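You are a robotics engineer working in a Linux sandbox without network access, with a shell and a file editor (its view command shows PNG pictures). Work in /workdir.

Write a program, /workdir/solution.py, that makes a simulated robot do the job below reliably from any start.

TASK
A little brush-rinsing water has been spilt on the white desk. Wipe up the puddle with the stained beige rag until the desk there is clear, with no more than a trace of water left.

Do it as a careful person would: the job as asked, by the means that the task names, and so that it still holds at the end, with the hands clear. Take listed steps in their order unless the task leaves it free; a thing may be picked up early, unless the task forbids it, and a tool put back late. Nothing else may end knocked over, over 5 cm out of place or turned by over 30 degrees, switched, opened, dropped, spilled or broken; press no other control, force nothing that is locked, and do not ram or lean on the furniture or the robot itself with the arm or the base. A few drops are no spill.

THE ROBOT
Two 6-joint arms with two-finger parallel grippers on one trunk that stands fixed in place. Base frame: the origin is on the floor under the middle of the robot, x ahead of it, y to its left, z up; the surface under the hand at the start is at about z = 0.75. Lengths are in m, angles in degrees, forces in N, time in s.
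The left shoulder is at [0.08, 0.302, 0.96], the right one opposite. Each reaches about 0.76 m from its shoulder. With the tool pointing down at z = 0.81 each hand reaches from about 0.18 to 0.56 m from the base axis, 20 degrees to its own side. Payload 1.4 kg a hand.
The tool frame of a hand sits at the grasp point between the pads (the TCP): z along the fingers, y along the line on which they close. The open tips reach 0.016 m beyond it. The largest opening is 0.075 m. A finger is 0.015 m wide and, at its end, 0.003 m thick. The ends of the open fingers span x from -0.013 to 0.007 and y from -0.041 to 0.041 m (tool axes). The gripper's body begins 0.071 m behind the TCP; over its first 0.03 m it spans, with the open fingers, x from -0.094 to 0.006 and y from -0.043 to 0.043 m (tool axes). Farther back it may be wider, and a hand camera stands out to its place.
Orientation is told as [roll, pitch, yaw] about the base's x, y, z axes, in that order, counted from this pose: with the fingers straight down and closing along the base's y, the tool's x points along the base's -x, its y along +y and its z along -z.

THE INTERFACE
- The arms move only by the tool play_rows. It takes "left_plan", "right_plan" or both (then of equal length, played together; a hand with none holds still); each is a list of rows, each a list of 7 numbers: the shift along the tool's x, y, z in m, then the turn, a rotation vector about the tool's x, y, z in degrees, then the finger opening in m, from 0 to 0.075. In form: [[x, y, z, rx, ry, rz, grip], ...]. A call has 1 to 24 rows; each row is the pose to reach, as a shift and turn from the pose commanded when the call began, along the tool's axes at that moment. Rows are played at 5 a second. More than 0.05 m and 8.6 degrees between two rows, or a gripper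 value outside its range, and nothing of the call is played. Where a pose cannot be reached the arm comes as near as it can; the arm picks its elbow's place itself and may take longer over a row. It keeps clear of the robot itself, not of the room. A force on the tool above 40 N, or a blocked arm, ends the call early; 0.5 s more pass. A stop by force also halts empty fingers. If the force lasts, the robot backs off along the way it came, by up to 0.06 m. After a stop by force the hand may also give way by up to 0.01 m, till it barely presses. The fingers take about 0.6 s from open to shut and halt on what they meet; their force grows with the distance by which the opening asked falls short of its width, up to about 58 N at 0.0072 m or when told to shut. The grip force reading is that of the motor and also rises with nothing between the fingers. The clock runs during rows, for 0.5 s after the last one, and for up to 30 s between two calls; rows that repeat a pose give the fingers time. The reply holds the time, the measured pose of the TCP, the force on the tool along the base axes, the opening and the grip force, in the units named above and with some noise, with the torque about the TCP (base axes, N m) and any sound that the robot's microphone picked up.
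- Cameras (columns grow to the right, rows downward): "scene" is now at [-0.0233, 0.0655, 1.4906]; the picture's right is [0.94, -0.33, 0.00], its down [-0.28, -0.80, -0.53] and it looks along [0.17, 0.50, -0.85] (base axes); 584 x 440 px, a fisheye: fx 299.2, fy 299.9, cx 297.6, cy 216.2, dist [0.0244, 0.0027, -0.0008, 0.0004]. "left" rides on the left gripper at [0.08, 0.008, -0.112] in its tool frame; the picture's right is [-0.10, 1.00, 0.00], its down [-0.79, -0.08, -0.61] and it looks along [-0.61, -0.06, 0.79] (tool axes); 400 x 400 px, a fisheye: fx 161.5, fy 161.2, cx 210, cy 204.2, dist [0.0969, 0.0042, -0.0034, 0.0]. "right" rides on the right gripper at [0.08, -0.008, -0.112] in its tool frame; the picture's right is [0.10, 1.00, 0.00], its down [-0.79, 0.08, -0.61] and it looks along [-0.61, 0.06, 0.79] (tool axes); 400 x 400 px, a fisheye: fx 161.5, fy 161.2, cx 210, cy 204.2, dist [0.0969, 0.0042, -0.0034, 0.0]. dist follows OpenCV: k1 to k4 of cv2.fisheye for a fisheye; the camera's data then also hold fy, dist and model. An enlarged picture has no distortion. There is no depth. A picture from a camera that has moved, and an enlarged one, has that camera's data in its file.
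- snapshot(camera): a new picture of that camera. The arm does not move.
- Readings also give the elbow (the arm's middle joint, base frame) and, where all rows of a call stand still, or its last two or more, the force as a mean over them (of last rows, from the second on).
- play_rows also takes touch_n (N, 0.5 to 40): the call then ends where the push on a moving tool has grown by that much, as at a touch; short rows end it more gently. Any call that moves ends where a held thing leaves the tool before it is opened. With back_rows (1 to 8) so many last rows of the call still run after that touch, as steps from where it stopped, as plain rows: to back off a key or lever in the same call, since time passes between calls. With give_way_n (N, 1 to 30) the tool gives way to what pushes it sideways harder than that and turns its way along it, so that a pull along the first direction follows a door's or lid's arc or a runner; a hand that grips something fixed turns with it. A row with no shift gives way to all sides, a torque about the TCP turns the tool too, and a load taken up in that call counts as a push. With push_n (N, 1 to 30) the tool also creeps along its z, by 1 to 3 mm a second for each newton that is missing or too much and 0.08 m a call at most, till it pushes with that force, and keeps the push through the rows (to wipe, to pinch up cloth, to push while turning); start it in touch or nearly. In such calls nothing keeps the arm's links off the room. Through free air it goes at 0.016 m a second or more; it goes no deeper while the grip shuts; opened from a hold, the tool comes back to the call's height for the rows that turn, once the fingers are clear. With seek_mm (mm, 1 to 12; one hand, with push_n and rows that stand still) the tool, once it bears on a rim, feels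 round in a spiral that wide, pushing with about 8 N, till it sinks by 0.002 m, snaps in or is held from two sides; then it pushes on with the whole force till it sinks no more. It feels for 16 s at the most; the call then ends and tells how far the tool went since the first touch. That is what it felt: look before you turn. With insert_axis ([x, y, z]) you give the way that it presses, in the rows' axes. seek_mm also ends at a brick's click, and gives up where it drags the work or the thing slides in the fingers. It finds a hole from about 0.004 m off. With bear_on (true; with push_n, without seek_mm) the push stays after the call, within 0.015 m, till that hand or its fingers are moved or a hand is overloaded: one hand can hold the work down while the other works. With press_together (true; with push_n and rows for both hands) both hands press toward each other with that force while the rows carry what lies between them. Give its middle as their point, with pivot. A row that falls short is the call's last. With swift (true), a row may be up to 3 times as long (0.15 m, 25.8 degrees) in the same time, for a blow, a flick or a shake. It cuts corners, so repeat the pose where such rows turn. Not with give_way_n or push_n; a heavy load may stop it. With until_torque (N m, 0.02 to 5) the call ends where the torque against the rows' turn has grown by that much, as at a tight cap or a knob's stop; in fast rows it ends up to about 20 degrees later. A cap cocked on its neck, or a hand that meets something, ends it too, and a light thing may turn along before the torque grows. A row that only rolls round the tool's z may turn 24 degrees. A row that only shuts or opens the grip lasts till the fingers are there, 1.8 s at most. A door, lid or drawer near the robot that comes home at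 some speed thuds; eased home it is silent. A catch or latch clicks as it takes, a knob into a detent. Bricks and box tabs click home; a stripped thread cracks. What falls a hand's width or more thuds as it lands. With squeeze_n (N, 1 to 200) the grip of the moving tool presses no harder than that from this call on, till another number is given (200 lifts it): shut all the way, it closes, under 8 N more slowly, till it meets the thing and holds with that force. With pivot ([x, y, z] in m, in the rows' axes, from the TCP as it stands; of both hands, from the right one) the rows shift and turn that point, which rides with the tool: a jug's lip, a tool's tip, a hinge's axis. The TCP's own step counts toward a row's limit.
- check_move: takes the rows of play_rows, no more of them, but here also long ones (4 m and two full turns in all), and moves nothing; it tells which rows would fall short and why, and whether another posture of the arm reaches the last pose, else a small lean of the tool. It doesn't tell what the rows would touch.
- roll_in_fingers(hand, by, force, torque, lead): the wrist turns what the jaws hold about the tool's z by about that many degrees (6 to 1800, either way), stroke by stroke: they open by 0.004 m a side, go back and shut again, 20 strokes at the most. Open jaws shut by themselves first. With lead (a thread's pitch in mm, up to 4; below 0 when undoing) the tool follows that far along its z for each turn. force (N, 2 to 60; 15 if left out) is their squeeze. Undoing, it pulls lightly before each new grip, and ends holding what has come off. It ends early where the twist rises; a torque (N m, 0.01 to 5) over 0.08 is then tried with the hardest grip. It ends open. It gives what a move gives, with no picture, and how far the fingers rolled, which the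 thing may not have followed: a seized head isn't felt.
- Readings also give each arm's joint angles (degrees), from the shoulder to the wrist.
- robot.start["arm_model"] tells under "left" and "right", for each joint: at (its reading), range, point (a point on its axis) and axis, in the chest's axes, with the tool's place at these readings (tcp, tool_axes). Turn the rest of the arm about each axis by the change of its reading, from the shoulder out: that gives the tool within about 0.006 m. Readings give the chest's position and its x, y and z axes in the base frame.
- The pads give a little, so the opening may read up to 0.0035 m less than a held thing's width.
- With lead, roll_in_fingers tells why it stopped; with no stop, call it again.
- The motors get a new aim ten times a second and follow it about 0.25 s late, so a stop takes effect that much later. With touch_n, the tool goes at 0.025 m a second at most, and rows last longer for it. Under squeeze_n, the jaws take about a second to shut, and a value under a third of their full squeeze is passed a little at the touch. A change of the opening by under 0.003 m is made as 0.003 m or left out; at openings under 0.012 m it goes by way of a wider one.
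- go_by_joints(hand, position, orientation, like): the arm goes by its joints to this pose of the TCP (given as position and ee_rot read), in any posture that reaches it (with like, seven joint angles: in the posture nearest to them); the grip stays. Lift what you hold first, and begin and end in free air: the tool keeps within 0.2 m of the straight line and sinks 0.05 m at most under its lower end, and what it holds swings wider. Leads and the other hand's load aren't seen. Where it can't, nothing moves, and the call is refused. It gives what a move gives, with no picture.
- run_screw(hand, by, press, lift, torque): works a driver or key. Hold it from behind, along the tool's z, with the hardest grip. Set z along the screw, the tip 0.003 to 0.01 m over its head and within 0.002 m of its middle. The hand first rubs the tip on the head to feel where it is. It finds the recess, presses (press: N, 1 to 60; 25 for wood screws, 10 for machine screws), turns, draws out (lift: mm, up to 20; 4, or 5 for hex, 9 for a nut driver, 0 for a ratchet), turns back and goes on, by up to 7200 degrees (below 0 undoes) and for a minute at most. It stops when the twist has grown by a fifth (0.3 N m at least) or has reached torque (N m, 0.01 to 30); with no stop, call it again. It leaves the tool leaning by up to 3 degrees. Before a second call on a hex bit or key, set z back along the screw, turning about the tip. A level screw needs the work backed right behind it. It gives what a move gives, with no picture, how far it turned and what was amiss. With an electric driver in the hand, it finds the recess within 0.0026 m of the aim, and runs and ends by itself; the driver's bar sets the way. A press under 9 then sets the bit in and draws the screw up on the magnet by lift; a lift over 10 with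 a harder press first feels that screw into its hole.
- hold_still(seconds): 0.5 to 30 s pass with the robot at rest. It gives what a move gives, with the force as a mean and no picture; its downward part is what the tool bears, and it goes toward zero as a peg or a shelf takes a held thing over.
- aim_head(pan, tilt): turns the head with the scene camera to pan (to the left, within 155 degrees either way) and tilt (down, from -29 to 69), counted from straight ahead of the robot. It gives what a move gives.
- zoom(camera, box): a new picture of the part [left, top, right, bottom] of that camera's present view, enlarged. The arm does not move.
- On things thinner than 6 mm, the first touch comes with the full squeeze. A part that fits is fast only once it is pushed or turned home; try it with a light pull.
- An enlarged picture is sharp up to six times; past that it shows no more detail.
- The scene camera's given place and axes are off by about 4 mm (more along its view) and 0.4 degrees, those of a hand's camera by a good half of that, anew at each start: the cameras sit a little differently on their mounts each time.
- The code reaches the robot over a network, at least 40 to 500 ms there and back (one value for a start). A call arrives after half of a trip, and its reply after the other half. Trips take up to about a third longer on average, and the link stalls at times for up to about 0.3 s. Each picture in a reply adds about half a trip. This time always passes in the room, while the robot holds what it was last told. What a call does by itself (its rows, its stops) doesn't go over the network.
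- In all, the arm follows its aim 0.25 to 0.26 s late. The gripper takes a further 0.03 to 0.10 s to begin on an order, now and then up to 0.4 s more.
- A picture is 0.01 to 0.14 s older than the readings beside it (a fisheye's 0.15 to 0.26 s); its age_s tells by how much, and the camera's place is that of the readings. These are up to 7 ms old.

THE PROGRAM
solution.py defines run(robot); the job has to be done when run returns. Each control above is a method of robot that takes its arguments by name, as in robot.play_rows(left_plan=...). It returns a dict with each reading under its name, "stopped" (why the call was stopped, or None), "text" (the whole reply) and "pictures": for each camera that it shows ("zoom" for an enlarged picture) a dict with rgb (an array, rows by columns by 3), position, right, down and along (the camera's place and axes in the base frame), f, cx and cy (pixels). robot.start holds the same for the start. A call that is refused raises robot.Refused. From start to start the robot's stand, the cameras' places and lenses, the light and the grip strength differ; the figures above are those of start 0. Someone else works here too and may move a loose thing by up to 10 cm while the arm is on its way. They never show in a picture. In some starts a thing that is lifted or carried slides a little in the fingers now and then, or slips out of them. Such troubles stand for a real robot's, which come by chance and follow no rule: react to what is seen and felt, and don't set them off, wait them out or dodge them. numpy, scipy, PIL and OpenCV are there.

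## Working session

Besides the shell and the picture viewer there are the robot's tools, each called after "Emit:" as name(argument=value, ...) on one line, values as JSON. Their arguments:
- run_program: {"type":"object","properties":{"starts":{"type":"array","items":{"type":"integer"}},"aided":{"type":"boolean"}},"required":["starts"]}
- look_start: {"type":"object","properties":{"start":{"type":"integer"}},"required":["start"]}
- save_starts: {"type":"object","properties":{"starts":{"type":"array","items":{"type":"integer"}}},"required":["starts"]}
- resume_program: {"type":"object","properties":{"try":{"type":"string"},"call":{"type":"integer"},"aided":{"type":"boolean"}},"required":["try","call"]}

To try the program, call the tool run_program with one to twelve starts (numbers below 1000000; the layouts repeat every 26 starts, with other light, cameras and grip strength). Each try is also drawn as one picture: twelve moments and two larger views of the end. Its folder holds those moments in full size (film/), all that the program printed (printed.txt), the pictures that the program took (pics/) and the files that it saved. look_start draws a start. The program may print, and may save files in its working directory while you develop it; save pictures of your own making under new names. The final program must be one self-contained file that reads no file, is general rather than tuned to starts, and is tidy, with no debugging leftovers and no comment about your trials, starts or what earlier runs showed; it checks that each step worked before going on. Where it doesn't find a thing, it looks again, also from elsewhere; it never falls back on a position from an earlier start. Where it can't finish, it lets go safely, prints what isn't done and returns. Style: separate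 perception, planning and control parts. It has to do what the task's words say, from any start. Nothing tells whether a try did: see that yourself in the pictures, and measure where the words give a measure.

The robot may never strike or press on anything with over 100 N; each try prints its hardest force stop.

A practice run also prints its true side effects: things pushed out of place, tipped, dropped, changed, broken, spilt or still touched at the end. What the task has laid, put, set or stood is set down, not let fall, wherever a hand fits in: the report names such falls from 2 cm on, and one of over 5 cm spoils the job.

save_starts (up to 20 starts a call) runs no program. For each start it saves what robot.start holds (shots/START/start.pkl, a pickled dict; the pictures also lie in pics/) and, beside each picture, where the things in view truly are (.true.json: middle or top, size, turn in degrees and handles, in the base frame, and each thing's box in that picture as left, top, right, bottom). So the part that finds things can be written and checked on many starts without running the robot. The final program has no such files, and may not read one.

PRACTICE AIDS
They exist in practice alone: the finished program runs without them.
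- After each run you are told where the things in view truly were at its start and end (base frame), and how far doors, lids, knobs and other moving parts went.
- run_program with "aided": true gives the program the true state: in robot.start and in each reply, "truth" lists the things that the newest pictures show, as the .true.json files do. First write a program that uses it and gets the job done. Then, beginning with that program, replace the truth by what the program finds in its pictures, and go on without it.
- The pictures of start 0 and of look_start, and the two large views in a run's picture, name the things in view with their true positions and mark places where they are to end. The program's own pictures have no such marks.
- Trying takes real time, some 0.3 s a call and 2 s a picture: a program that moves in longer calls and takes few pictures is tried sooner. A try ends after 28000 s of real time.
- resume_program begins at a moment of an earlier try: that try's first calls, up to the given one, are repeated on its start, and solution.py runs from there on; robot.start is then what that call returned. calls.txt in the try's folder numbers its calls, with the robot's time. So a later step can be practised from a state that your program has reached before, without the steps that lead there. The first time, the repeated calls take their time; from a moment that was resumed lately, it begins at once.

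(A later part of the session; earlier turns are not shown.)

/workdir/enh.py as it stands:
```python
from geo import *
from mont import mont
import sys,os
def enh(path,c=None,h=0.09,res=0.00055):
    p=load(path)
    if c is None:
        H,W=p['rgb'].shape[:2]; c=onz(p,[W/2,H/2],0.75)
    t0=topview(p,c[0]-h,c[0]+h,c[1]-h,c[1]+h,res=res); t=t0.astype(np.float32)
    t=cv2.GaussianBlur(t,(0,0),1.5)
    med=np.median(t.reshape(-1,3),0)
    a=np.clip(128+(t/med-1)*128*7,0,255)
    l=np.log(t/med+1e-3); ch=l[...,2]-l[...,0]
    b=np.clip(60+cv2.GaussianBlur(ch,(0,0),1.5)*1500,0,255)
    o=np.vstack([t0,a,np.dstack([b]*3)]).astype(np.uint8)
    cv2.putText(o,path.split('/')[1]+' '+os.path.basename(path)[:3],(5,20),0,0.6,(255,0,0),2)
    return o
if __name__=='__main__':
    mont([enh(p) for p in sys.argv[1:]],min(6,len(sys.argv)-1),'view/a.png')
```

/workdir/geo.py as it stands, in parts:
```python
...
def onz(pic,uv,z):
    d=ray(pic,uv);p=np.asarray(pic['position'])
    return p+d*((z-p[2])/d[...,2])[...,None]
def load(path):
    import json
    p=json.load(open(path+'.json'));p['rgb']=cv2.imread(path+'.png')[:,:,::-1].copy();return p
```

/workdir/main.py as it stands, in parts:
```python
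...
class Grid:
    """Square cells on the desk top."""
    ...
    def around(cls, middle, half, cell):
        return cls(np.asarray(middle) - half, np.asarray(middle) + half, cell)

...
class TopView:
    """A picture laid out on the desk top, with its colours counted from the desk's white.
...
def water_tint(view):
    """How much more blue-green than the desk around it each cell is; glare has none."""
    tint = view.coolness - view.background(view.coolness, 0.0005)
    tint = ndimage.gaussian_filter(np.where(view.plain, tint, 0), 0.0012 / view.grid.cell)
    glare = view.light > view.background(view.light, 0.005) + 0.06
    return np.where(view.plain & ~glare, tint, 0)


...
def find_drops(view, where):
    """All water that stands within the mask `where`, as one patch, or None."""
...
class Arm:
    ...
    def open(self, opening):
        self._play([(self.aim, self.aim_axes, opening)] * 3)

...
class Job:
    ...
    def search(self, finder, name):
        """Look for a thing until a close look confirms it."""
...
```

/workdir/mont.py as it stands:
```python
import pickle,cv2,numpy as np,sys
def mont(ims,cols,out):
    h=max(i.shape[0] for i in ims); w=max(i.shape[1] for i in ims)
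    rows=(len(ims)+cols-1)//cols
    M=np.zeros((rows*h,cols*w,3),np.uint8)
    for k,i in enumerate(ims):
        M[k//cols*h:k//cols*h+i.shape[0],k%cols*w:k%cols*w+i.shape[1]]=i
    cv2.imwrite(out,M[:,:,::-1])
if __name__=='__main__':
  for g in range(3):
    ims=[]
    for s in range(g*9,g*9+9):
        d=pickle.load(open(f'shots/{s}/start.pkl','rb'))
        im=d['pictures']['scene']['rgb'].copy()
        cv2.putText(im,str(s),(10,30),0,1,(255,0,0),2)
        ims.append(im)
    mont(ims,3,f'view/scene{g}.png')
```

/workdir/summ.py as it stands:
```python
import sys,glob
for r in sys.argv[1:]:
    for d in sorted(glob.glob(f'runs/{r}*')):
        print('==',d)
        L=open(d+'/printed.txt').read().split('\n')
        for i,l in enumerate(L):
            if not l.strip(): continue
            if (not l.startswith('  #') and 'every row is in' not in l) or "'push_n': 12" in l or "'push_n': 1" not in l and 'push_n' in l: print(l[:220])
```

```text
  #32 zoom {'camera': 'scene', 'box': [244, 201, 328, 280]}
Wipe 1: no water to be seen.
  #33 snapshot {'camera': 'scene'}
  #34 check_move {'left_plan': 19}
      | every row is in reach
  #35 play_rows {'left_plan': 7} t=61.9 [0.2523, 0.1213, 0.8839] [0.7, 8.1, 44.7] F[6.1, -3.0, 0.4] w=0.0026 g=7.2
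  #36 play_rows {'left_plan': 8} t=64.2 [0.2616, 0.1123, 0.7845] [-0.9, 7.7, 44.8] F[-1.5, 0.4, 2.7] w=0.0026 g=7.0
  #37 play_rows {'left_plan': 8, 'push_n': 1.0} t=66.4 [0.261, 0.1115, 0.7785] [-0.9, 7.7, 44.7] F[0.4, 0.6, 2.4] w=0.0026 g=7.0
  #38 play_rows {'left_plan': 24, 'push_n': 1.0} t=71.9 [0.2663, 0.1519, 0.7705] [-3.6, 7.5, 45.4] F[3.2, 3.9, 9.0] w=0.0026 g=7.3
  #39 play_rows {'left_plan': 24, 'push_n': 1.0} t=77.3 [0.219, 0.0782, 0.7725] [0.1, 8.5, 45.0] F[-2.7, 4.2, 3.1] w=0.0026 g=7.6
  #40 play_rows {'left_plan': 24, 'push_n': 1.0} t=82.8 [0.2612, 0.1046, 0.7716] [-2.1, 9.5, 45.0] F[1.9, -2.7, 1.2] w=0.0026 g=7.6
  #41 play_rows {'left_plan': 13, 'push_n': 1.0} t=86.0 [0.2701, 0.0644, 0.772] [-0.3, 8.5, 44.9] F[-3.6, 4.1, 4.3] w=0.0026 g=7.6
  #42 play_rows {'left_plan': 7} t=88.0 [0.27, 0.0628, 0.8859] [0.4, 8.6, 45.1] F[1.8, 0.3, -1.8] w=0.0026 g=7.5
  #43 play_rows {'left_plan': 9} t=90.5 [0.3495, 0.2788, 0.8961] [-1.0, 7.5, 44.9] F[-7.0, -1.3, -0.9] w=0.0026 g=7.2
  #44 zoom {'camera': 'scene', 'box': [244, 201, 328, 280]}
Wipe 2: no water to be seen.
  #45 play_rows {'left_plan': 3} t=92.0 [0.3534, 0.2776, 0.8896] [-0.1, 7.8, 30.7] F[-4.5, 0.8, -0.5] w=0.0026 g=7.4
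  #46 play_rows {'left_plan': 8} t=94.2 [0.3565, 0.2769, 0.7812] [0.0, 8.0, 29.9] F[-3.9, 0.1, 2.6] w=0.0026 g=7.2
  #47 play_rows {'left_plan': 8, 'push_n': 1.0} t=96.5 [0.3573, 0.2765, 0.7758] [-0.1, 7.8, 29.8] F[0.5, 1.2, 2.3] w=0.0026 g=7.8
  #48 play_rows {'left_plan': 3} t=97.9 [0.3563, 0.2764, 0.7744] [0.0, 7.7, 29.8] F[-0.3, -0.4, 2.1] w=0.0396 g=0.0
  #49 play_rows {'left_plan': 6} t=99.8 [0.3508, 0.2754, 0.8824] [0.7, 9.0, 29.7] F[-1.1, -0.2, -2.8] w=0.0396 g=0.0
  #50 play_rows {'left_plan': 6} t=101.6 [0.2739, 0.403, 0.9819] [0.3, -0.9, 0.0] F[2.1, 0.2, 0.4] w=0.0396 g=0.0
  #51 snapshot {'camera': 'scene'}
  #52 zoom {'camera': 'scene', 'box': [199, 151, 282, 228]}
  #53 zoom {'camera': 'scene', 'box': [244, 201, 328, 280]}
Done: the desk is clear and the rag lies back in its place.

start 6: the program ran to its end; ended at 109 s after 53 calls; force stops 0; side effects: none; picture: runs/010_start6/film.png
truly, at the start (base frame, m): stained rag middle [0.409, 0.284, 0.757], its own corners [[0.473, 0.229, 0.753], [0.402, 0.199, 0.751], [0.316, 0.313, 0.751], [0.412, 0.322, 0.751]], 71% lying open; yellow paint brush middle [0.434, -0.119, 0.837], turned -178.0 degrees; rinsing cup middle [0.446, 0.037, 0.793], turned 180.0 degrees; yellow jar cap middle [0.434, 0.446, 0.789], turned -90.0 degrees; wax dauber middle [0.442, -0.042, 0.785], turned 180.0 degrees; yellow paint jar middle [0.434, 0.446, 0.771], turned -90.0 degrees; brush pot middle [0.455, -0.125, 0.8], turned 180.0 degrees; black jar cap middle [0.436, 0.522, 0.789], turned -90.0 degrees; red jar cap middle [0.497, 0.466, 0.789], turned -90.0 degrees; black paint jar middle [0.436, 0.522, 0.771], turned -90.0 degrees; red paint jar middle [0.497, 0.466, 0.771], turned -90.0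 degrees; green jar cap middle [0.56, 0.478, 0.789], turned -90.0 degrees; open wax tin middle [0.54, -0.095, 0.76], turned 180.0 degrees; green paint jar middle [0.56, 0.478, 0.771], turned -90.0 degrees; middle desk drawer middle [0.259, 0.225, 0.633], slid to 0.0 (shut 0.0, open 0.22); white paint jar middle [0.624, 0.412, 0.771], turned -90.0 degrees
truly, at the end (base frame, m): stained rag middle [0.42, 0.284, 0.761], its own corners [[0.471, 0.273, 0.754], [0.392, 0.253, 0.751], [0.385, 0.295, 0.75], [0.472, 0.304, 0.75]], 28% lying open; yellow jar cap middle [0.434, 0.446, 0.789], turned -90.0 degrees; yellow paint jar middle [0.434, 0.446, 0.771], turned -90.0 degrees; black jar cap middle [0.436, 0.522, 0.789], turned -90.0 degrees; black paint jar middle [0.436, 0.522, 0.771], turned -90.0 degrees; red jar cap middle [0.497, 0.466, 0.789], turned -90.0 degrees; red paint jar middle [0.497, 0.466, 0.771], turned -90.0 degrees; red paint brush middle [0.435, -0.132, 0.838], turned 179.0 degrees; green jar cap middle [0.56, 0.478, 0.789], turned -90.0 degrees; kitchen scale middle [0.54, -0.45, 0.759], turned -90.0 degrees; yellow paint brush middle [0.434, -0.119, 0.837], turned -178.0 degrees; green paint jar middle [0.56, 0.478, 0.771], turned -90.0 degrees; brush pot middle [0.455, -0.125, 0.8], turned 180.0 degrees; brown sneaker middle [0.579, -0.235, 0.801], turned -176.0 degrees; white paint jar middle [0.624, 0.412, 0.771], turned -90.0 degrees; white shoelace middle [0.545, -0.605, 0.752]
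truly, parts that move: middle desk drawer slides from 0 (shut) to 220 (open) mm: 0 at the start, 0 to 0 on the way, 0 at the end; kitchen scale tare button slides from 0 (shut) to 2 (open) mm: -0 at the start, -0 to -0 on the way, -0 at the end; right desk drawer slides from 0 (shut) to 220 (open) mm: 0 at the start, 0 to 0 on the way, 0 at the end
5, 45.3] F[-0.8, 1.0, -2.2] w=0.0029 g=10.7
  #31 play_rows {'left_plan': 9} t=63.2 [0.4107, 0.2887, 0.8975] [-1.2, 7.5, 45.3] F[-5.8, -1.7, -0.3] w=0.0029 g=10.6
  #32 zoom {'camera': 'scene', 'box': [249, 182, 330, 258]}
Wipe 1: no water to be seen.
  #33 snapshot {'camera': 'scene'}
  #34 check_move {'left_plan': 19}
      | every row is in reach
  #35 play_rows {'left_plan': 7} t=66.6 [0.3147, 0.1262, 0.8856] [0.6, 7.5, 44.4] F[5.0, -0.8, 0.3] w=0.0029 g=10.5
  #36 play_rows {'left_plan': 8} t=69.0 [0.3168, 0.1213, 0.7847] [-0.9, 7.7, 44.8] F[-2.0, 0.9, 3.2] w=0.0029 g=10.2
  #37 play_rows {'left_plan': 8, 'push_n': 1.0} t=71.3 [0.3161, 0.1213, 0.7774] [-0.8, 7.7, 44.9] F[0.4, 1.0, 1.8] w=0.0029 g=10.9
  #38 play_rows {'left_plan': 24, 'push_n': 1.0} t=76.8 [0.328, 0.1581, 0.7675] [-4.5, 8.1, 45.5] F[2.5, 2.1, 8.0] w=0.0029 g=10.3
  #39 play_rows {'left_plan': 24, 'push_n': 1.0} t=82.4 [0.2813, 0.0836, 0.7687] [-0.8, 8.9, 45.2] F[-3.0, 3.8, 5.2] w=0.0029 g=10.6
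  #40 play_rows {'left_plan': 24, 'push_n': 1.0} t=88.0 [0.3216, 0.1112, 0.7682] [-2.5, 9.8, 45.0] F[2.4, -3.8, 1.4] w=0.0029 g=10.5
  #41 play_rows {'left_plan': 13, 'push_n': 1.0} t=91.3 [0.3324, 0.0717, 0.769] [-0.8, 8.9, 45.1] F[-2.9, 3.3, 3.0] w=0.0029 g=10.5
  #42 play_rows {'left_plan': 7} t=93.4 [0.3316, 0.0713, 0.883] [0.5, 9.1, 45.2] F[-1.0, 0.4, -2.4] w=0.0029 g=10.0
  #43 play_rows {'left_plan': 9} t=96.1 [0.4111, 0.2869, 0.8988] [-0.9, 7.4, 45.1] F[-3.3, 0.0, -0.4] w=0.0029 g=10.6
  #44 zoom {'camera': 'scene', 'box': [249, 182, 330, 258]}
Wipe 2: no water to be seen.
  #45 play_rows {'left_plan': 3} t=97.8 [0.4135, 0.2895, 0.8904] [-0.2, 7.7, 30.4] F[4.2, 1.1, 0.0] w=0.0029 g=10.1
  #46 play_rows {'left_plan': 8} t=100.2 [0.4153, 0.2873, 0.7806] [-0.1, 7.6, 30.0] F[-0.1, -0.2, 1.5] w=0.0029 g=10.7
  #47 play_rows {'left_plan': 8, 'push_n': 1.0} t=102.5 [0.4136, 0.2864, 0.7709] [-0.1, 7.7, 29.9] F[-2.3, -0.7, 1.9] w=0.0029 g=10.4
  #48 play_rows {'left_plan': 3} t=104.1 [0.4136, 0.2867, 0.7708] [0.0, 7.6, 29.9] F[-0.7, 1.0, 0.8] w=0.0399 g=0.1
  #49 play_rows {'left_plan': 6} t=106.0 [0.4103, 0.2854, 0.8798] [0.8, 9.1, 29.8] F[-0.9, -0.2, -2.8] w=0.0399 g=0.0
  #50 play_rows {'left_plan': 6} t=108.0 [0.273, 0.3999, 0.9826] [0.3, -1.0, 0.2] F[3.9, 0.9, 0.7] w=0.0399 g=0.1
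  #51 snapshot {'camera': 'scene'}
  #52 zoom {'camera': 'scene', 'box': [207, 133, 288, 205]}
  #53 zoom {'camera': 'scene', 'box': [249, 182, 330, 258]}
Done: the desk is clear and the rag lies back in its place.

start 7: the program ran to its end; ended at 105 s after 53 calls; force stops 0; side effects: none; picture: runs/010_start7/film.png
truly, at the start (base frame, m): stained rag middle [0.359, 0.234, 0.757], its own corners [[0.423, 0.179, 0.753], [0.352, 0.149, 0.751], [0.266, 0.263, 0.751], [0.362, 0.272, 0.751]], 71% lying open; rinsing cup middle [0.396, -0.013, 0.793], turned 180.0 degrees; wax dauber middle [0.392, -0.092, 0.785], turned 180.0 degrees; yellow paint brush middle [0.384, -0.169, 0.837], turned -178.0 degrees; yellow jar cap middle [0.384, 0.396, 0.789], turned -90.0 degrees; red paint brush middle [0.385, -0.182, 0.838], turned 179.0 degrees; yellow paint jar middle [0.384, 0.396, 0.771], turned -90.0 degrees; brush pot middle [0.405, -0.175, 0.8], turned 180.0 degrees; red jar cap middle [0.447, 0.416, 0.789], turned -90.0 degrees; black jar cap middle [0.386, 0.472, 0.789], turned -90.0 degrees; red paint jar middle [0.447, 0.416, 0.771], turned -90.0 degrees; black paint jar middle [0.386, 0.472, 0.771], turned -90.0 degrees; open wax tin middle [0.49, -0.145, 0.76], turned 180.0 degrees; green jar cap middle [0.51, 0.428, 0.789], turned -90.0 degrees; green paint jar middle [0.51, 0.428, 0.771], turned -90.0 degrees; white paint jar middle [0.574, 0.362, 0.771], turned -90.0 degrees
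truly, at the end (base frame, m): stained rag middle [0.365, 0.239, 0.762], its own corners [[0.399, 0.246, 0.751], [0.357, 0.217, 0.754], [0.324, 0.213, 0.754], [0.406, 0.262, 0.752]], 30% lying open; yellow jar cap middle [0.384, 0.396, 0.789], turned -90.0 degrees; black jar cap middle [0.386, 0.472, 0.789], turned -90.0 degrees; yellow paint jar middle [0.384, 0.396, 0.771], turned -90.0 degrees; black paint jar middle [0.386, 0.472, 0.771], turned -90.0 degrees; red jar cap middle [0.447, 0.416, 0.789], turned -90.0 degrees; red paint jar middle [0.447, 0.416, 0.771], turned -90.0 degrees; red paint brush middle [0.385, -0.182, 0.838], turned 179.0 degrees; yellow paint brush middle [0.384, -0.169, 0.837], turned -178.0 degrees; kitchen scale tare button middle [0.404, -0.555, 0.769], slid to -0.0 (shut 0.0, open 0.002); green jar cap middle [0.51, 0.428, 0.789], turned -90.0 degrees; green paint jar middle [0.51, 0.428, 0.771], turned -90.0 degrees; brush pot middle [0.405, -0.175, 0.8], turned 180.0 degrees; kitchen scale middle [0.49, -0.5, 0.759], turned -90.0 degrees; brown sneaker middle [0.529, -0.285, 0.801], turned -176.0 degrees; white paint jar middle [0.574, 0.362, 0.771], turned -90.0 degrees
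truly, parts that move: kitchen scale tare button slides from 0 (shut) to 2 (open) mm: -0 at the start, -0 to -0 on the way, -0 at the end; right desk drawer slides from 0 (shut) to 220 (open) mm: 0 at the start, 0 to 0 on the way, 0 at the end
66, 0.8822] [0.2, 8.6, 45.4] F[0.3, -0.1, -3.1] w=0.0023 g=5.7
  #31 play_rows {'left_plan': 9} t=57.9 [0.3636, 0.236, 0.8988] [-1.4, 7.4, 44.9] F[-6.9, -0.6, -1.9] w=0.0023 g=5.2
  #32 zoom {'camera': 'scene', 'box': [259, 203, 343, 283]}
Wipe 1: no water to be seen.
  #33 snapshot {'camera': 'scene'}
  #34 check_move {'left_plan': 19}
      | every row is in reach
  #35 play_rows {'left_plan': 7} t=60.5 [0.2586, 0.0824, 0.8858] [1.1, 7.9, 45.0] F[1.9, -1.1, 0.2] w=0.0023 g=5.6
  #36 play_rows {'left_plan': 8} t=62.7 [0.2612, 0.0713, 0.784] [-1.1, 7.5, 44.6] F[0.1, 1.5, 3.0] w=0.0023 g=5.4
  #37 play_rows {'left_plan': 8, 'push_n': 1.0} t=64.9 [0.2604, 0.0711, 0.7775] [-0.8, 7.6, 44.6] F[0.3, 0.1, 1.5] w=0.0023 g=5.2
  #38 play_rows {'left_plan': 24, 'push_n': 1.0} t=70.3 [0.2648, 0.1109, 0.7684] [-3.5, 8.9, 45.3] F[1.7, 3.8, 8.5] w=0.0023 g=5.6
  #39 play_rows {'left_plan': 24, 'push_n': 1.0} t=75.7 [0.2223, 0.0375, 0.7705] [-0.5, 8.8, 44.9] F[-3.0, 5.4, 5.0] w=0.0023 g=5.2
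  #40 play_rows {'left_plan': 24, 'push_n': 1.0} t=81.1 [0.2631, 0.0642, 0.7696] [-2.4, 9.9, 44.6] F[1.8, -4.0, 3.6] w=0.0023 g=4.8
  #41 play_rows {'left_plan': 13, 'push_n': 1.0} t=84.3 [0.2748, 0.0251, 0.7701] [-0.7, 8.9, 44.8] F[-2.7, 4.7, 3.5] w=0.0023 g=5.9
  #42 play_rows {'left_plan': 7} t=86.3 [0.2746, 0.0252, 0.8829] [0.3, 8.6, 45.1] F[-1.3, 0.6, -1.2] w=0.0023 g=6.1
  #43 play_rows {'left_plan': 9} t=88.7 [0.3653, 0.239, 0.8972] [-1.2, 7.7, 44.8] F[-5.4, 0.2, -0.7] w=0.0023 g=5.9
  #44 zoom {'camera': 'scene', 'box': [259, 203, 343, 283]}
Wipe 2: no water to be seen.
  #45 play_rows {'left_plan': 3} t=90.0 [0.3556, 0.2425, 0.8884] [-0.1, 7.6, 30.6] F[-3.3, 0.8, -1.5] w=0.0023 g=5.8
  #46 play_rows {'left_plan': 8} t=92.2 [0.3548, 0.2407, 0.781] [0.0, 7.8, 29.8] F[-0.2, 1.3, 1.0] w=0.0023 g=5.5
  #47 play_rows {'left_plan': 8, 'push_n': 1.0} t=94.4 [0.3549, 0.2407, 0.7737] [-0.1, 7.8, 29.8] F[0.4, 0.4, 2.7] w=0.0023 g=5.9
  #48 play_rows {'left_plan': 3} t=100.4 [0.3527, 0.2409, 0.7717] [0.3, 8.1, 29.4] F[-0.3, 0.6, 1.1] w=0.04 g=0.0
  #49 play_rows {'left_plan': 6} t=102.2 [0.3512, 0.2405, 0.884] [0.9, 9.1, 29.5] F[-1.0, 0.6, -2.1] w=0.0403 g=0.0
  #50 play_rows {'left_plan': 6} t=104.0 [0.2716, 0.3989, 0.9777] [-0.3, -0.1, 0.0] F[1.2, -0.1, -3.4] w=0.0403 g=0.0
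  #51 snapshot {'camera': 'scene'}
  #52 zoom {'camera': 'scene', 'box': [208, 151, 293, 228]}
  #53 zoom {'camera': 'scene', 'box': [259, 203, 343, 283]}
Done: the desk is clear and the rag lies back in its place.

start 8: the program ran to its end; ended at 121 s after 53 calls; force stops 0; side effects: none; picture: runs/010_start8/film.png
truly, at the start (base frame, m): stained rag middle [0.359, 0.284, 0.757], its own corners [[0.423, 0.229, 0.753], [0.352, 0.199, 0.751], [0.266, 0.313, 0.751], [0.362, 0.322, 0.751]], 71% lying open; rinsing cup middle [0.396, 0.037, 0.793], turned 180.0 degrees; yellow jar cap middle [0.384, 0.446, 0.789], turned -90.0 degrees; wax dauber middle [0.392, -0.042, 0.785], turned 180.0 degrees; yellow paint jar middle [0.384, 0.446, 0.771], turned -90.0 degrees; yellow paint brush middle [0.384, -0.119, 0.837], turned -178.0 degrees; red paint brush middle [0.385, -0.132, 0.838], turned 179.0 degrees; red jar cap middle [0.447, 0.466, 0.789], turned -90.0 degrees; black jar cap middle [0.386, 0.522, 0.789], turned -90.0 degrees; red paint jar middle [0.447, 0.466, 0.771], turned -90.0 degrees; black paint jar middle [0.386, 0.522, 0.771], turned -90.0 degrees; brush pot middle [0.405, -0.125, 0.8], turned 180.0 degrees; green jar cap middle [0.51, 0.478, 0.789], turned -90.0 degrees; green paint jar middle [0.51, 0.478, 0.771], turned -90.0 degrees; open wax tin middle [0.49, -0.095, 0.76], turned 180.0 degrees; white paint jar middle [0.574, 0.412, 0.771], turned -90.0 degrees
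truly, at the end (base frame, m): stained rag middle [0.363, 0.286, 0.76], its own corners [[0.413, 0.232, 0.751], [0.327, 0.251, 0.751], [0.316, 0.293, 0.75], [0.418, 0.321, 0.75]], 35% lying open; yellow jar cap middle [0.384, 0.446, 0.789], turned -90.0 degrees; yellow paint jar middle [0.384, 0.446, 0.771], turned -90.0 degrees; black jar cap middle [0.386, 0.522, 0.789], turned -90.0 degrees; red jar cap middle [0.447, 0.466, 0.789], turned -90.0 degrees; kitchen scale tare button middle [0.404, -0.505, 0.769], slid to -0.0 (shut 0.0, open 0.002); black paint jar middle [0.386, 0.522, 0.771], turned -90.0 degrees; red paint jar middle [0.447, 0.466, 0.771], turned -90.0 degrees; kitchen scale middle [0.49, -0.45, 0.759], turned -90.0 degrees; green jar cap middle [0.51, 0.478, 0.789], turned -90.0 degrees; red paint brush middle [0.385, -0.132, 0.838], turned 179.0 degrees; green paint jar middle [0.51, 0.478, 0.771], turned -90.0 degrees; yellow paint brush middle [0.384, -0.119, 0.837], turned -178.0 degrees; brush pot middle [0.405, -0.125, 0.8], turned 180.0 degrees; brown sneaker middle [0.529, -0.235, 0.801], turned -176.0 degrees; white paint jar middle [0.574, 0.412, 0.771], turned -90.0 degrees
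truly, parts that move: kitchen scale tare button slides from 0 (shut) to 2 (open) mm: -0 at the start, -0 to -0 on the way, -0 at the end
8.6, 44.9] F[0.1, 0.7, -1.9] w=0.0021 g=21.5
  #31 play_rows {'left_plan': 9} t=69.5 [0.3511, 0.2869, 0.8972] [-0.9, 7.2, 45.2] F[-5.0, -0.9, -1.6] w=0.0021 g=21.7
  #32 zoom {'camera': 'scene', 'box': [241, 199, 324, 278]}
Wipe 1: no water to be seen.
  #33 snapshot {'camera': 'scene'}
  #34 check_move {'left_plan': 19}
      | every row is in reach
  #35 play_rows {'left_plan': 7} t=74.1 [0.2588, 0.1311, 0.8883] [0.8, 8.0, 44.8] F[3.6, -1.4, 0.1] w=0.0021 g=21.3
  #36 play_rows {'left_plan': 8} t=76.7 [0.2603, 0.1264, 0.7809] [-0.8, 7.8, 44.8] F[-0.1, 0.2, 2.7] w=0.0021 g=21.9
  #37 play_rows {'left_plan': 8, 'push_n': 1.0} t=79.2 [0.2593, 0.1255, 0.7755] [-0.7, 7.9, 45.2] F[0.6, 1.3, 1.3] w=0.0021 g=21.1
  #38 play_rows {'left_plan': 24, 'push_n': 1.0} t=85.0 [0.2689, 0.1625, 0.7683] [-3.8, 7.8, 45.5] F[2.9, 2.5, 8.9] w=0.0021 g=21.7
  #39 play_rows {'left_plan': 24, 'push_n': 1.0} t=90.7 [0.223, 0.0885, 0.7696] [-0.5, 8.7, 45.2] F[-2.1, 4.2, 3.9] w=0.0021 g=21.7
  #40 play_rows {'left_plan': 24, 'push_n': 1.0} t=96.5 [0.265, 0.1148, 0.769] [-2.5, 10.0, 45.1] F[4.3, -3.4, 1.7] w=0.0021 g=21.6
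  #41 play_rows {'left_plan': 13, 'push_n': 1.0} t=100.0 [0.2744, 0.0756, 0.7694] [-0.5, 8.9, 45.2] F[-2.8, 4.2, 4.2] w=0.0021 g=21.3
  #42 play_rows {'left_plan': 7} t=102.4 [0.2747, 0.0755, 0.8861] [0.2, 8.9, 45.3] F[0.4, 0.5, -2.7] w=0.0021 g=21.3
  #43 play_rows {'left_plan': 9} t=105.1 [0.3503, 0.2893, 0.895] [-0.8, 7.4, 45.1] F[-6.0, -2.2, -1.3] w=0.0021 g=21.7
  #44 zoom {'camera': 'scene', 'box': [241, 199, 324, 278]}
Wipe 2: no water to be seen.
  #45 play_rows {'left_plan': 3} t=107.4 [0.3557, 0.2891, 0.891] [-0.2, 7.8, 30.4] F[-4.2, 0.1, -0.5] w=0.0021 g=21.3
  #46 play_rows {'left_plan': 8} t=110.0 [0.3573, 0.287, 0.7811] [0.0, 8.0, 29.8] F[-0.1, 1.2, 2.1] w=0.0021 g=21.5
  #47 play_rows {'left_plan': 8, 'push_n': 1.0} t=112.5 [0.3566, 0.2867, 0.776] [-0.1, 7.9, 29.7] F[0.1, 0.6, 2.9] w=0.0021 g=21.4
  #48 play_rows {'left_plan': 3} t=114.3 [0.3563, 0.2865, 0.7743] [0.0, 8.0, 29.7] F[0.3, 0.4, 1.0] w=0.0399 g=0.1
  #49 play_rows {'left_plan': 6} t=116.5 [0.3512, 0.2855, 0.8811] [0.5, 8.9, 29.7] F[-0.6, 0.1, -0.4] w=0.0399 g=0.0
  #50 play_rows {'left_plan': 5} t=118.4 [0.2715, 0.4007, 0.9804] [0.0, 0.0, 0.1] F[0.7, -1.6, -2.2] w=0.0399 g=0.0
  #51 snapshot {'camera': 'scene'}
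  #52 zoom {'camera': 'scene', 'box': [198, 149, 282, 226]}
  #53 zoom {'camera': 'scene', 'box': [241, 199, 324, 278]}
Done: the desk is clear and the rag lies back in its place.
```

```bash
cd /workdir && python summ.py 010; sed -n 18,24p runs/010_start7/printed.txt; sed -n 18,24p runs/010_start2/printed.txt; python enh.py $(for s in 1 2 3 4 5 6; do ls runs/010_start$s/pics/*zoom.png | tail -1 | sed 's/.png//'; done)
```

```text
== runs/010_start1
Puddle of 25 cm2 at [0.259 0.077].
  #18 play_rows {'left_plan': 8, 'push_n': 12.0} t=20.6 [0.3563, 0.2418, 0.7677] [-0.5, 8.2, 30.1] F[0.5, 1.9, 11.4] w=0.0697 g=0.1
  #19 play_rows {'left_plan': 11, 'push_n': 12.0} t=29.6 [0.3592, 0.2333, 0.7659] [-3.0, 8.9, 30.0] F[-1.1, 1.0, 14.8] w=0.0029 g=14.5
Rag taken at [0.356 0.245].
Wipe 1: no water to be seen.
Wipe 2: no water to be seen.
Done: the desk is clear and the rag lies back in its place.
== runs/010_start2
Puddle of 25 cm2 at [0.251 0.123].
  #18 play_rows {'left_plan': 8, 'push_n': 12.0} t=22.5 [0.347, 0.2866, 0.7678] [-0.3, 7.9, 30.0] F[-0.3, 1.1, 11.8] w=0.07 g=0.1
  #19 play_rows {'left_plan': 11, 'push_n': 12.0} t=31.6 [0.3431, 0.2868, 0.7674] [0.2, 8.8, 30.1] F[0.1, 2.6, 15.5] w=0.0044 g=15.1
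Rag taken at [0.347 0.289].
Wipe 1: no water to be seen.
Wipe 2: no water to be seen.
Done: the desk is clear and the rag lies back in its place.
== runs/010_start3
Puddle of 24 cm2 at [0.309 0.121].
  #18 play_rows {'left_plan': 8, 'push_n': 12.0} t=18.8 [0.4037, 0.2841, 0.7666] [-0.4, 7.8, 29.8] F[2.1, 0.2, 11.1] w=0.07 g=0.5
  #19 play_rows {'left_plan': 11, 'push_n': 12.0} t=27.1 [0.4021, 0.2815, 0.7659] [-0.7, 8.3, 29.8] F[-0.8, 1.3, 14.0] w=0.0023 g=8.2
Rag taken at [0.405 0.286].
Wipe 1: no water to be seen.
Wipe 2: no water to be seen.
Done: the desk is clear and the rag lies back in its place.
== runs/010_start4
Puddle of 24 cm2 at [0.253 0.073].
  #18 play_rows {'left_plan': 8, 'push_n': 12.0} t=22.4 [0.3469, 0.2378, 0.7688] [-0.1, 7.8, 30.0] F[-1.0, 2.1, 12.8] w=0.07 g=0.0
  #19 play_rows {'left_plan': 11, 'push_n': 12.0} t=31.4 [0.3427, 0.2353, 0.7686] [-0.2, 9.4, 30.4] F[1.4, 2.5, 15.0] w=0.0024 g=6.6
Rag taken at [0.349 0.239].
Wipe 1: no water to be seen.
Wipe 2: no water to be seen.
Trying again: there is still water on the desk.
  #64 play_rows {'left_plan': 8, 'push_n': 12.0} t=129.8 [0.3617, 0.2493, 0.7679] [0.1, 7.9, 30.1] F[2.0, 0.7, 11.8] w=0.07 g=0.0
  #65 play_rows {'left_plan': 11, 'push_n': 12.0} t=132.3 [0.3559, 0.2516, 0.7695] [1.0, 9.1, 30.2] F[-1.8, -0.2, 2.3] w=0.0388 g=0.1
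      | stopped in row 4 (left hand): the held thing left the tool; the commanded pose is now the measured one
      STOPPED stopped in row 4 (left hand): the held thing left the tool; the commanded pose is now the measured one
Trying again: stopped in row 4 (left hand): the held thing left the tool; the commanded pose is now the measured one.
Wipe 3: no water to be seen.
Wipe 4: no water to be seen.
Done: the desk is clear and the rag lies back in its place.
== runs/010_start5
Puddle of 24 cm2 at [0.257 0.112].
  #18 play_rows {'left_plan': 8, 'push_n': 12.0} t=16.8 [0.3526, 0.2743, 0.7674] [-0.4, 7.9, 30.1] F[0.4, 2.9, 12.8] w=0.0696 g=0.1
  #19 play_rows {'left_plan': 11, 'push_n': 12.0} t=25.7 [0.3514, 0.2689, 0.7665] [-1.5, 8.9, 30.1] F[2.5, 0.4, 14.3] w=0.0026 g=7.5
Rag taken at [0.352 0.277].
Wipe 1: no water to be seen.
Wipe 2: no water to be seen.
Done: the desk is clear and the rag lies back in its place.
== runs/010_start6
Puddle of 25 cm2 at [0.316 0.12 ].
  #18 play_rows {'left_plan': 8, 'push_n': 12.0} t=19.8 [0.4127, 0.2837, 0.7676] [-0.2, 8.0, 29.9] F[1.3, 1.2, 11.2] w=0.07 g=0.2
  #19 play_rows {'left_plan': 11, 'push_n': 12.0} t=28.6 [0.4141, 0.2777, 0.767] [-2.2, 8.7, 30.2] F[-1.3, 1.7, 15.5] w=0.0031 g=11.3
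Rag taken at [0.413 0.287].
Wipe 1: no water to be seen.
Wipe 2: no water to be seen.
Done: the desk is clear and the rag lies back in its place.
== runs/010_start7
Puddle of 25 cm2 at [0.26  0.073].
  #18 play_rows {'left_plan': 8, 'push_n': 12.0} t=16.4 [0.3554, 0.2383, 0.7639] [-0.9, 8.5, 29.7] F[-0.9, 1.9, 11.7] w=0.0699 g=0.1
  #19 play_rows {'left_plan': 11, 'push_n': 12.0} t=25.1 [0.3537, 0.234, 0.7627] [-1.6, 9.4, 30.0] F[0.6, 2.2, 16.2] w=0.0023 g=6.8
Rag taken at [0.356 0.242].
Wipe 1: no water to be seen.
Wipe 2: no water to be seen.
Done: the desk is clear and the rag lies back in its place.
== runs/010_start8
Puddle of 24 cm2 at [0.259 0.124].
  #18 play_rows {'left_plan': 8, 'push_n': 12.0} t=23.6 [0.3538, 0.2859, 0.7675] [-0.4, 7.9, 29.9] F[-1.1, 2.1, 12.6] w=0.0699 g=0.0
  #19 play_rows {'left_plan': 11, 'push_n': 12.0} t=32.2 [0.352, 0.2843, 0.7675] [-0.7, 8.5, 30.1] F[-0.5, 1.2, 15.2] w=0.0021 g=21.6
Rag taken at [0.355 0.288].
Wipe 1: no water to be seen.
Wipe 2: no water to be seen.
Done: the desk is clear and the rag lies back in its place.
  #16 snapshot {'camera': 'left'}
  #17 play_rows {'left_plan': 3} t=14.2 [0.355, 0.2417, 0.7777] [0.2, 8.3, 29.9] F[0.8, 0.6, 1.5] w=0.0699 g=0.0
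  #18 play_rows {'left_plan': 8, 'push_n': 12.0} t=16.4 [0.3554, 0.2383, 0.7639] [-0.9, 8.5, 29.7] F[-0.9, 1.9, 11.7] w=0.0699 g=0.1
  #19 play_rows {'left_plan': 11, 'push_n': 12.0} t=25.1 [0.3537, 0.234, 0.7627] [-1.6, 9.4, 30.0] F[0.6, 2.2, 16.2] w=0.0023 g=6.8
  #20 play_rows {'left_plan': 8} t=27.3 [0.3476, 0.2395, 0.8796] [0.6, 9.6, 30.1] F[1.7, -0.3, -3.8] w=0.0023 g=5.5
Rag taken at [0.356 0.242].
  #21 snapshot {'camera': 'scene'}
  #16 snapshot {'camera': 'left'}
  #17 play_rows {'left_plan': 3} t=20.0 [0.3472, 0.2874, 0.778] [-0.2, 8.1, 30.2] F[0.4, -0.2, 2.2] w=0.07 g=0.2
  #18 play_rows {'left_plan': 8, 'push_n': 12.0} t=22.5 [0.347, 0.2866, 0.7678] [-0.3, 7.9, 30.0] F[-0.3, 1.1, 11.8] w=0.07 g=0.1
  #19 play_rows {'left_plan': 11, 'push_n': 12.0} t=31.6 [0.3431, 0.2868, 0.7674] [0.2, 8.8, 30.1] F[0.1, 2.6, 15.5] w=0.0044 g=15.1
  #20 play_rows {'left_plan': 8} t=34.2 [0.3401, 0.2854, 0.883] [0.5, 9.5, 30.1] F[0.0, 0.6, -1.4] w=0.0034 g=9.0
Rag taken at [0.347 0.289].
  #21 snapshot {'camera': 'scene'}
```

View /workdir/view/a.png

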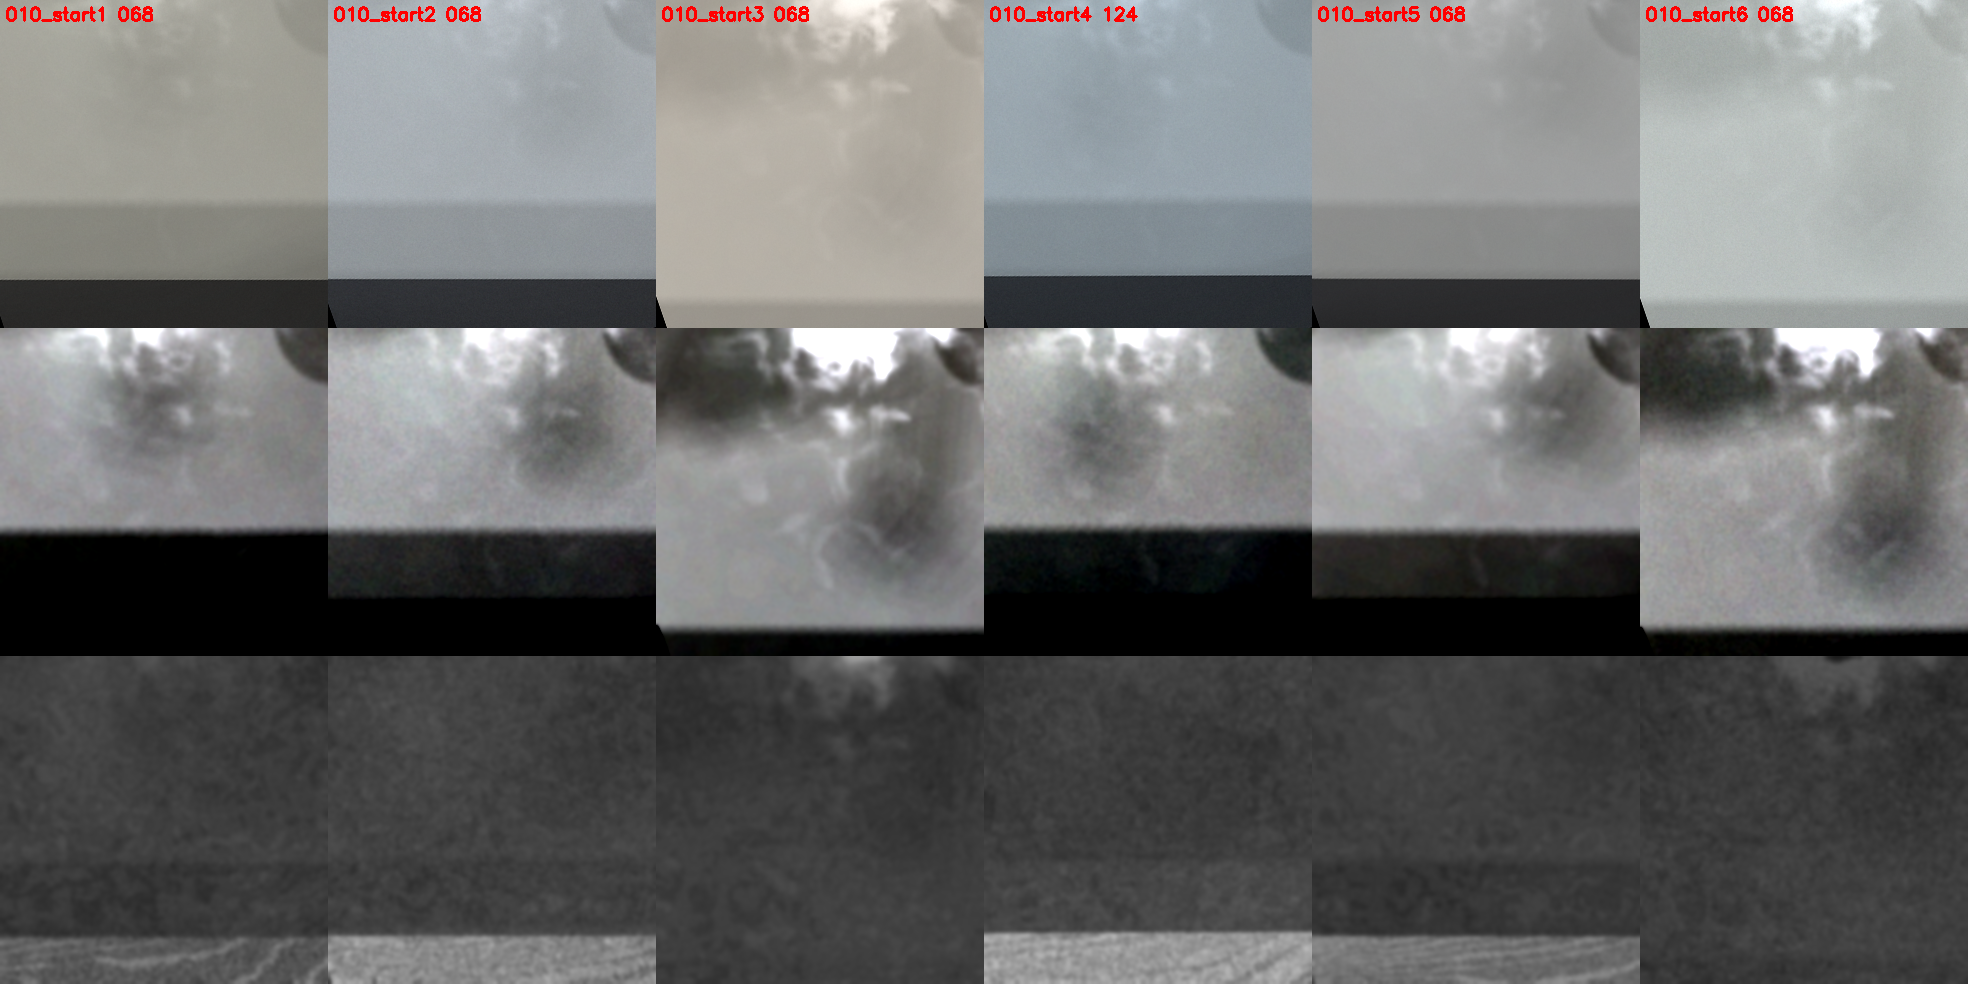

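```bash
cd /workdir && sed -n 55,85p runs/010_start4/printed.txt | cut -c1-200; sed -n '/# 6 play/,/# 10/p' runs/005_start1/printed.txt | grep -v truth | cut -c1-150 | grep -E "^#|time|width|gripper"; ls runs/010_start4/pics/*zoom.png
cat > t3.py <<'E'
import main as M, numpy as np, glob, sys, re
from geo import *
from mont import mont
ims=[]
for d in sorted(sum([glob.glob(f'runs/{r}*') for r in sys.argv[1:]],[])):
    txt=open(d+'/printed.txt').read()
    m=re.search(r'Puddle of \d+ cm2 at \[\s*(\S+)\s+(\S+?)\s*\]',txt); c=np.array([float(m[1]),float(m[2])])
    out=d+' '
    for f in sorted(glob.glob(d+'/pics/*zoom.png')):
        p=load(f[:-4]); H,W=p['rgb'].shape[:2]
        if np.linalg.norm(onz(p,[W/2,H/2],0.75)[:2]-c)>0.03: continue
        v=M.TopView(p,M.Grid.around(c,0.12,0.001))
        where=(np.linalg.norm(v.grid.xy-c,axis=-1)<0.10)&v.plain
        t=M.water_tint(v); noise=1.48*np.median(np.abs(t[where]))
        dr=M.find_drops(v,where)
        i=np.unravel_index(np.argmax(np.where(where,t,0)),t.shape)
        out+=f"| {f[-12:-9]} n={noise:.4f} max={t[i]:.4f}@{(v.grid.xy[i]-c).round(2)} {'' if dr is None else 'WET %.2f'%(dr.area*1e4)}"
    print(out)
E
python t3.py 009 010
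```

```text
  #48 play_rows {'left_plan': 3} t=110.8 [0.3492, 0.2383, 0.7722] [0.1, 8.1, 29.7] F[-2.3, 0.4, 0.5] w=0.0401 g=0.1
  #49 play_rows {'left_plan': 6} t=112.8 [0.3484, 0.2382, 0.8842] [0.8, 9.1, 29.7] F[-1.6, 0.1, -2.6] w=0.0401 g=0.2
  #50 play_rows {'left_plan': 6} t=114.9 [0.2705, 0.3978, 0.9781] [0.1, -0.6, -0.1] F[-0.8, -1.3, -3.8] w=0.0401 g=0.1
  #51 snapshot {'camera': 'scene'}
  #52 zoom {'camera': 'scene', 'box': [206, 154, 292, 233]}
  #53 zoom {'camera': 'scene', 'box': [258, 205, 343, 285]}
Trying again: there is still water on the desk.
  #54 play_rows {'left_plan': 3} t=118.3 [0.27, 0.3982, 0.9791] [0.1, -0.5, 0.0] F[-1.4, -1.3, -2.9] w=0.07 g=0.1
  #55 snapshot {'camera': 'scene'}
  #56 zoom {'camera': 'scene', 'box': [206, 154, 292, 233]}
  #57 snapshot {'camera': 'scene'}
  #58 check_move {'left_plan': 2}
      | every row is in reach
  #59 play_rows {'left_plan': 7} t=123.0 [0.3593, 0.2533, 0.8964] [0.1, 7.7, 29.8] F[0.0, 0.9, -1.6] w=0.07 g=0.0
  #60 snapshot {'camera': 'left'}
  #61 play_rows {'left_plan': 5} t=125.4 [0.3668, 0.2498, 0.8138] [-0.4, 7.0, 30.0] F[-1.2, 0.8, 2.8] w=0.07 g=0.0
  #62 snapshot {'camera': 'left'}
  #63 play_rows {'left_plan': 3} t=127.4 [0.3613, 0.2502, 0.7773] [0.3, 8.3, 30.2] F[0.0, -0.5, 2.7] w=0.07 g=0.1
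  #64 play_rows {'left_plan': 8, 'push_n': 12.0} t=129.8 [0.3617, 0.2493, 0.7679] [0.1, 7.9, 30.1] F[2.0, 0.7, 11.8] w=0.07 g=0.0
  #65 play_rows {'left_plan': 11, 'push_n': 12.0} t=132.3 [0.3559, 0.2516, 0.7695] [1.0, 9.1, 30.2] F[-1.8, -0.2, 2.3] w=0.0388 g=0.1
      | stopped in row 4 (left hand): the held thing left the tool; the commanded pose is now the measured one
      STOPPED stopped in row 4 (left hand): the held thing left the tool; the commanded pose is now the measured one
Trying again: stopped in row 4 (left hand): the held thing left the tool; the commanded pose is now the measured one.
  #66 play_rows {'left_plan': 7} t=134.6 [0.3547, 0.2519, 0.8832] [0.9, 9.0, 30.3] F[-2.3, -0.9, -3.3] w=0.002 g=57.9
  #67 snapshot {'camera': 'scene'}
  #68 check_move {'left_plan': 24}
      | every row is in reach
  #69 play_rows {'left_plan': 8} t=138.1 [0.245, 0.0744, 0.8922] [0.2, 7.3, 29.7] F[0.2, 0.1, -1.3] w=0.002 g=57.8
  #70 play_rows {'left_plan': 8} t=140.6 [0.2484, 0.0688, 0.7829] [-0.9, 7.4, 29.7] F[-1.1, -0.7, 2.7] w=0.002 g=57.5
  #71 play_rows {'left_plan': 8, 'push_n': 1.0} t=143.1 [0.2478, 0.0682, 0.7774] [-1.1, 7.4, 29.6] F[-0.3, 0.8, 3.1] w=0.002 g=58.2
  #72 play_rows {'left_plan': 24, 'push_n': 1.0} t=148.7 [0.2675, 0.1107, 0.774] [-4.8, 6.9, 30.2] F[0.5, 3.6, 8.3] w=0.002 g=58.0
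# 6 play_rows {'push_n': 10}
    time_s: 19.6
    left_width: 0.0136
    left_gripper_force: 0.4
# 7 snapshot {'camera': 'left'}
# 8 play_rows {'push_n': 10}
    time_s: 22.1
    left_width: 0.0015
    left_gripper_force: 56.0
# 9 snapshot {'camera': 'left'}
# 10 play_rows {}
runs/010_start4/pics/007_zoom.png
runs/010_start4/pics/009_zoom.png
runs/010_start4/pics/011_zoom.png
runs/010_start4/pics/040_zoom.png
runs/010_start4/pics/057_zoom.png
runs/010_start4/pics/067_zoom.png
runs/010_start4/pics/068_zoom.png
runs/010_start4/pics/071_zoom.png
runs/010_start4/pics/099_zoom.png
runs/010_start4/pics/114_zoom.png
runs/010_start4/pics/123_zoom.png
runs/010_start4/pics/124_zoom.png
runs/009_start0 | 007 n=0.0022 max=0.0446@[-0.02 -0.01] WET 25.51| 041 n=0.0019 max=0.0077@[-0.05 -0.03] | 058 n=0.0019 max=0.0080@[0.08 0.04] | 069 n=0.0019 max=0.0067@[ 0.08 -0.04] 
runs/010_start1 | 007 n=0.0023 max=0.0418@[-0.02 -0.  ] WET 26.53| 040 n=0.0023 max=0.0078@[0.05 0.04] | 057 n=0.0022 max=0.0075@[0.05 0.04] | 068 n=0.0021 max=0.0066@[0.04 0.05] 
runs/010_start2 | 007 n=0.0025 max=0.0454@[0.01 0.02] WET 26.34| 040 n=0.0022 max=0.0081@[0.05 0.04] | 057 n=0.0020 max=0.0102@[0.05 0.04] | 068 n=0.0022 max=0.0089@[0.06 0.06] 
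runs/010_start3 | 007 n=0.0024 max=0.0423@[ 0.01 -0.01] WET 25.60| 040 n=0.0018 max=0.0086@[0.05 0.04] | 057 n=0.0019 max=0.0083@[-0.06 -0.07] | 068 n=0.0019 max=0.0068@[-0.06 -0.03] 
runs/010_start4 | 007 n=0.0027 max=0.0458@[0.   0.01] WET 25.81| 040 n=0.0025 max=0.0122@[-0.05  0.08] | 057 n=0.0024 max=0.0123@[-0.05  0.08] | 068 n=0.0025 max=0.0142@[-0.05 -0.03] WET 0.29| 099 n=0.0025 max=0.0130@[-0.05 -0.04] | 114 n=0.0025 max=0.0129@[-0.05 -0.04] | 124 n=0.0025 max=0.0134@[-0.05 -0.03] 
runs/010_start5 | 007 n=0.0026 max=0.0439@[-0.01  0.  ] WET 25.96| 040 n=0.0021 max=0.0070@[0.06 0.03] | 057 n=0.0021 max=0.0078@[0.06 0.04] | 068 n=0.0021 max=0.0084@[0.05 0.04] 
runs/010_start6 | 007 n=0.0022 max=0.0432@[-0.02 -0.  ] WET 26.10| 040 n=0.0022 max=0.0091@[0.05 0.06] | 057 n=0.0022 max=0.0079@[0.05 0.03] | 068 n=0.0020 max=0.0071@[0.09 0.01] 
runs/010_start7 | 007 n=0.0029 max=0.0438@[0.01 0.03] WET 26.65| 040 n=0.0023 max=0.0087@[0.04 0.05] | 057 n=0.0021 max=0.0079@[-0.05 -0.03] | 068 n=0.0025 max=0.0073@[0.06 0.05] 
runs/010_start8 | 007 n=0.0022 max=0.0440@[-0.01  0.  ] WET 25.83| 040 n=0.0020 max=0.0076@[0.04 0.05] | 057 n=0.0020 max=0.0084@[0.04 0.04] | 068 n=0.0022 max=0.0116@[-0.05 -0.03] 
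```

```bash
cd /workdir && ls runs/00[678]*/pics/*zoom.png; cat > t4.py <<'E'
import main as M, numpy as np, glob, sys, re
from geo import *
from mont import mont
ims=[]
for f in sys.argv[1:]:
    p=load(f); H,W=p['rgb'].shape[:2]; c=onz(p,[W/2,H/2],0.75)[:2]
    v=M.TopView(p,M.Grid.around(c,0.10,0.001))
    t=M.water_tint(v)
    a=np.clip(128+v.light*128*5,0,255); b=np.clip(60+t*5000,0,255)
    o=np.dstack([np.vstack([a[::-1,::-1],b[::-1,::-1]])]*3).astype(np.uint8)
    o=cv2.resize(o,None,fx=1.5,fy=1.5); cv2.putText(o,f[5:16]+f[-9:-5],(5,20),0,0.5,(255,0,0),1)
    ims.append(o)
mont(ims,6,'view/a.png')
E
python t4.py runs/010_start4/pics/068_zoom runs/010_start8/pics/068_zoom $(ls runs/00[678]*/pics/*zoom.png | sed 's/.png//' | tail -16)
```

```text
runs/006_start1/pics/033_zoom.png
runs/006_start1/pics/037_zoom.png
runs/006_start1/pics/042_zoom.png
runs/006_start1/pics/043_zoom.png
runs/007_start1/pics/043_zoom.png
runs/007_start1/pics/058_zoom.png
runs/007_start1/pics/073_zoom.png
runs/007_start1/pics/076_zoom.png
runs/008_start1/pics/051_zoom.png
runs/008_start1/pics/074_zoom.png
```

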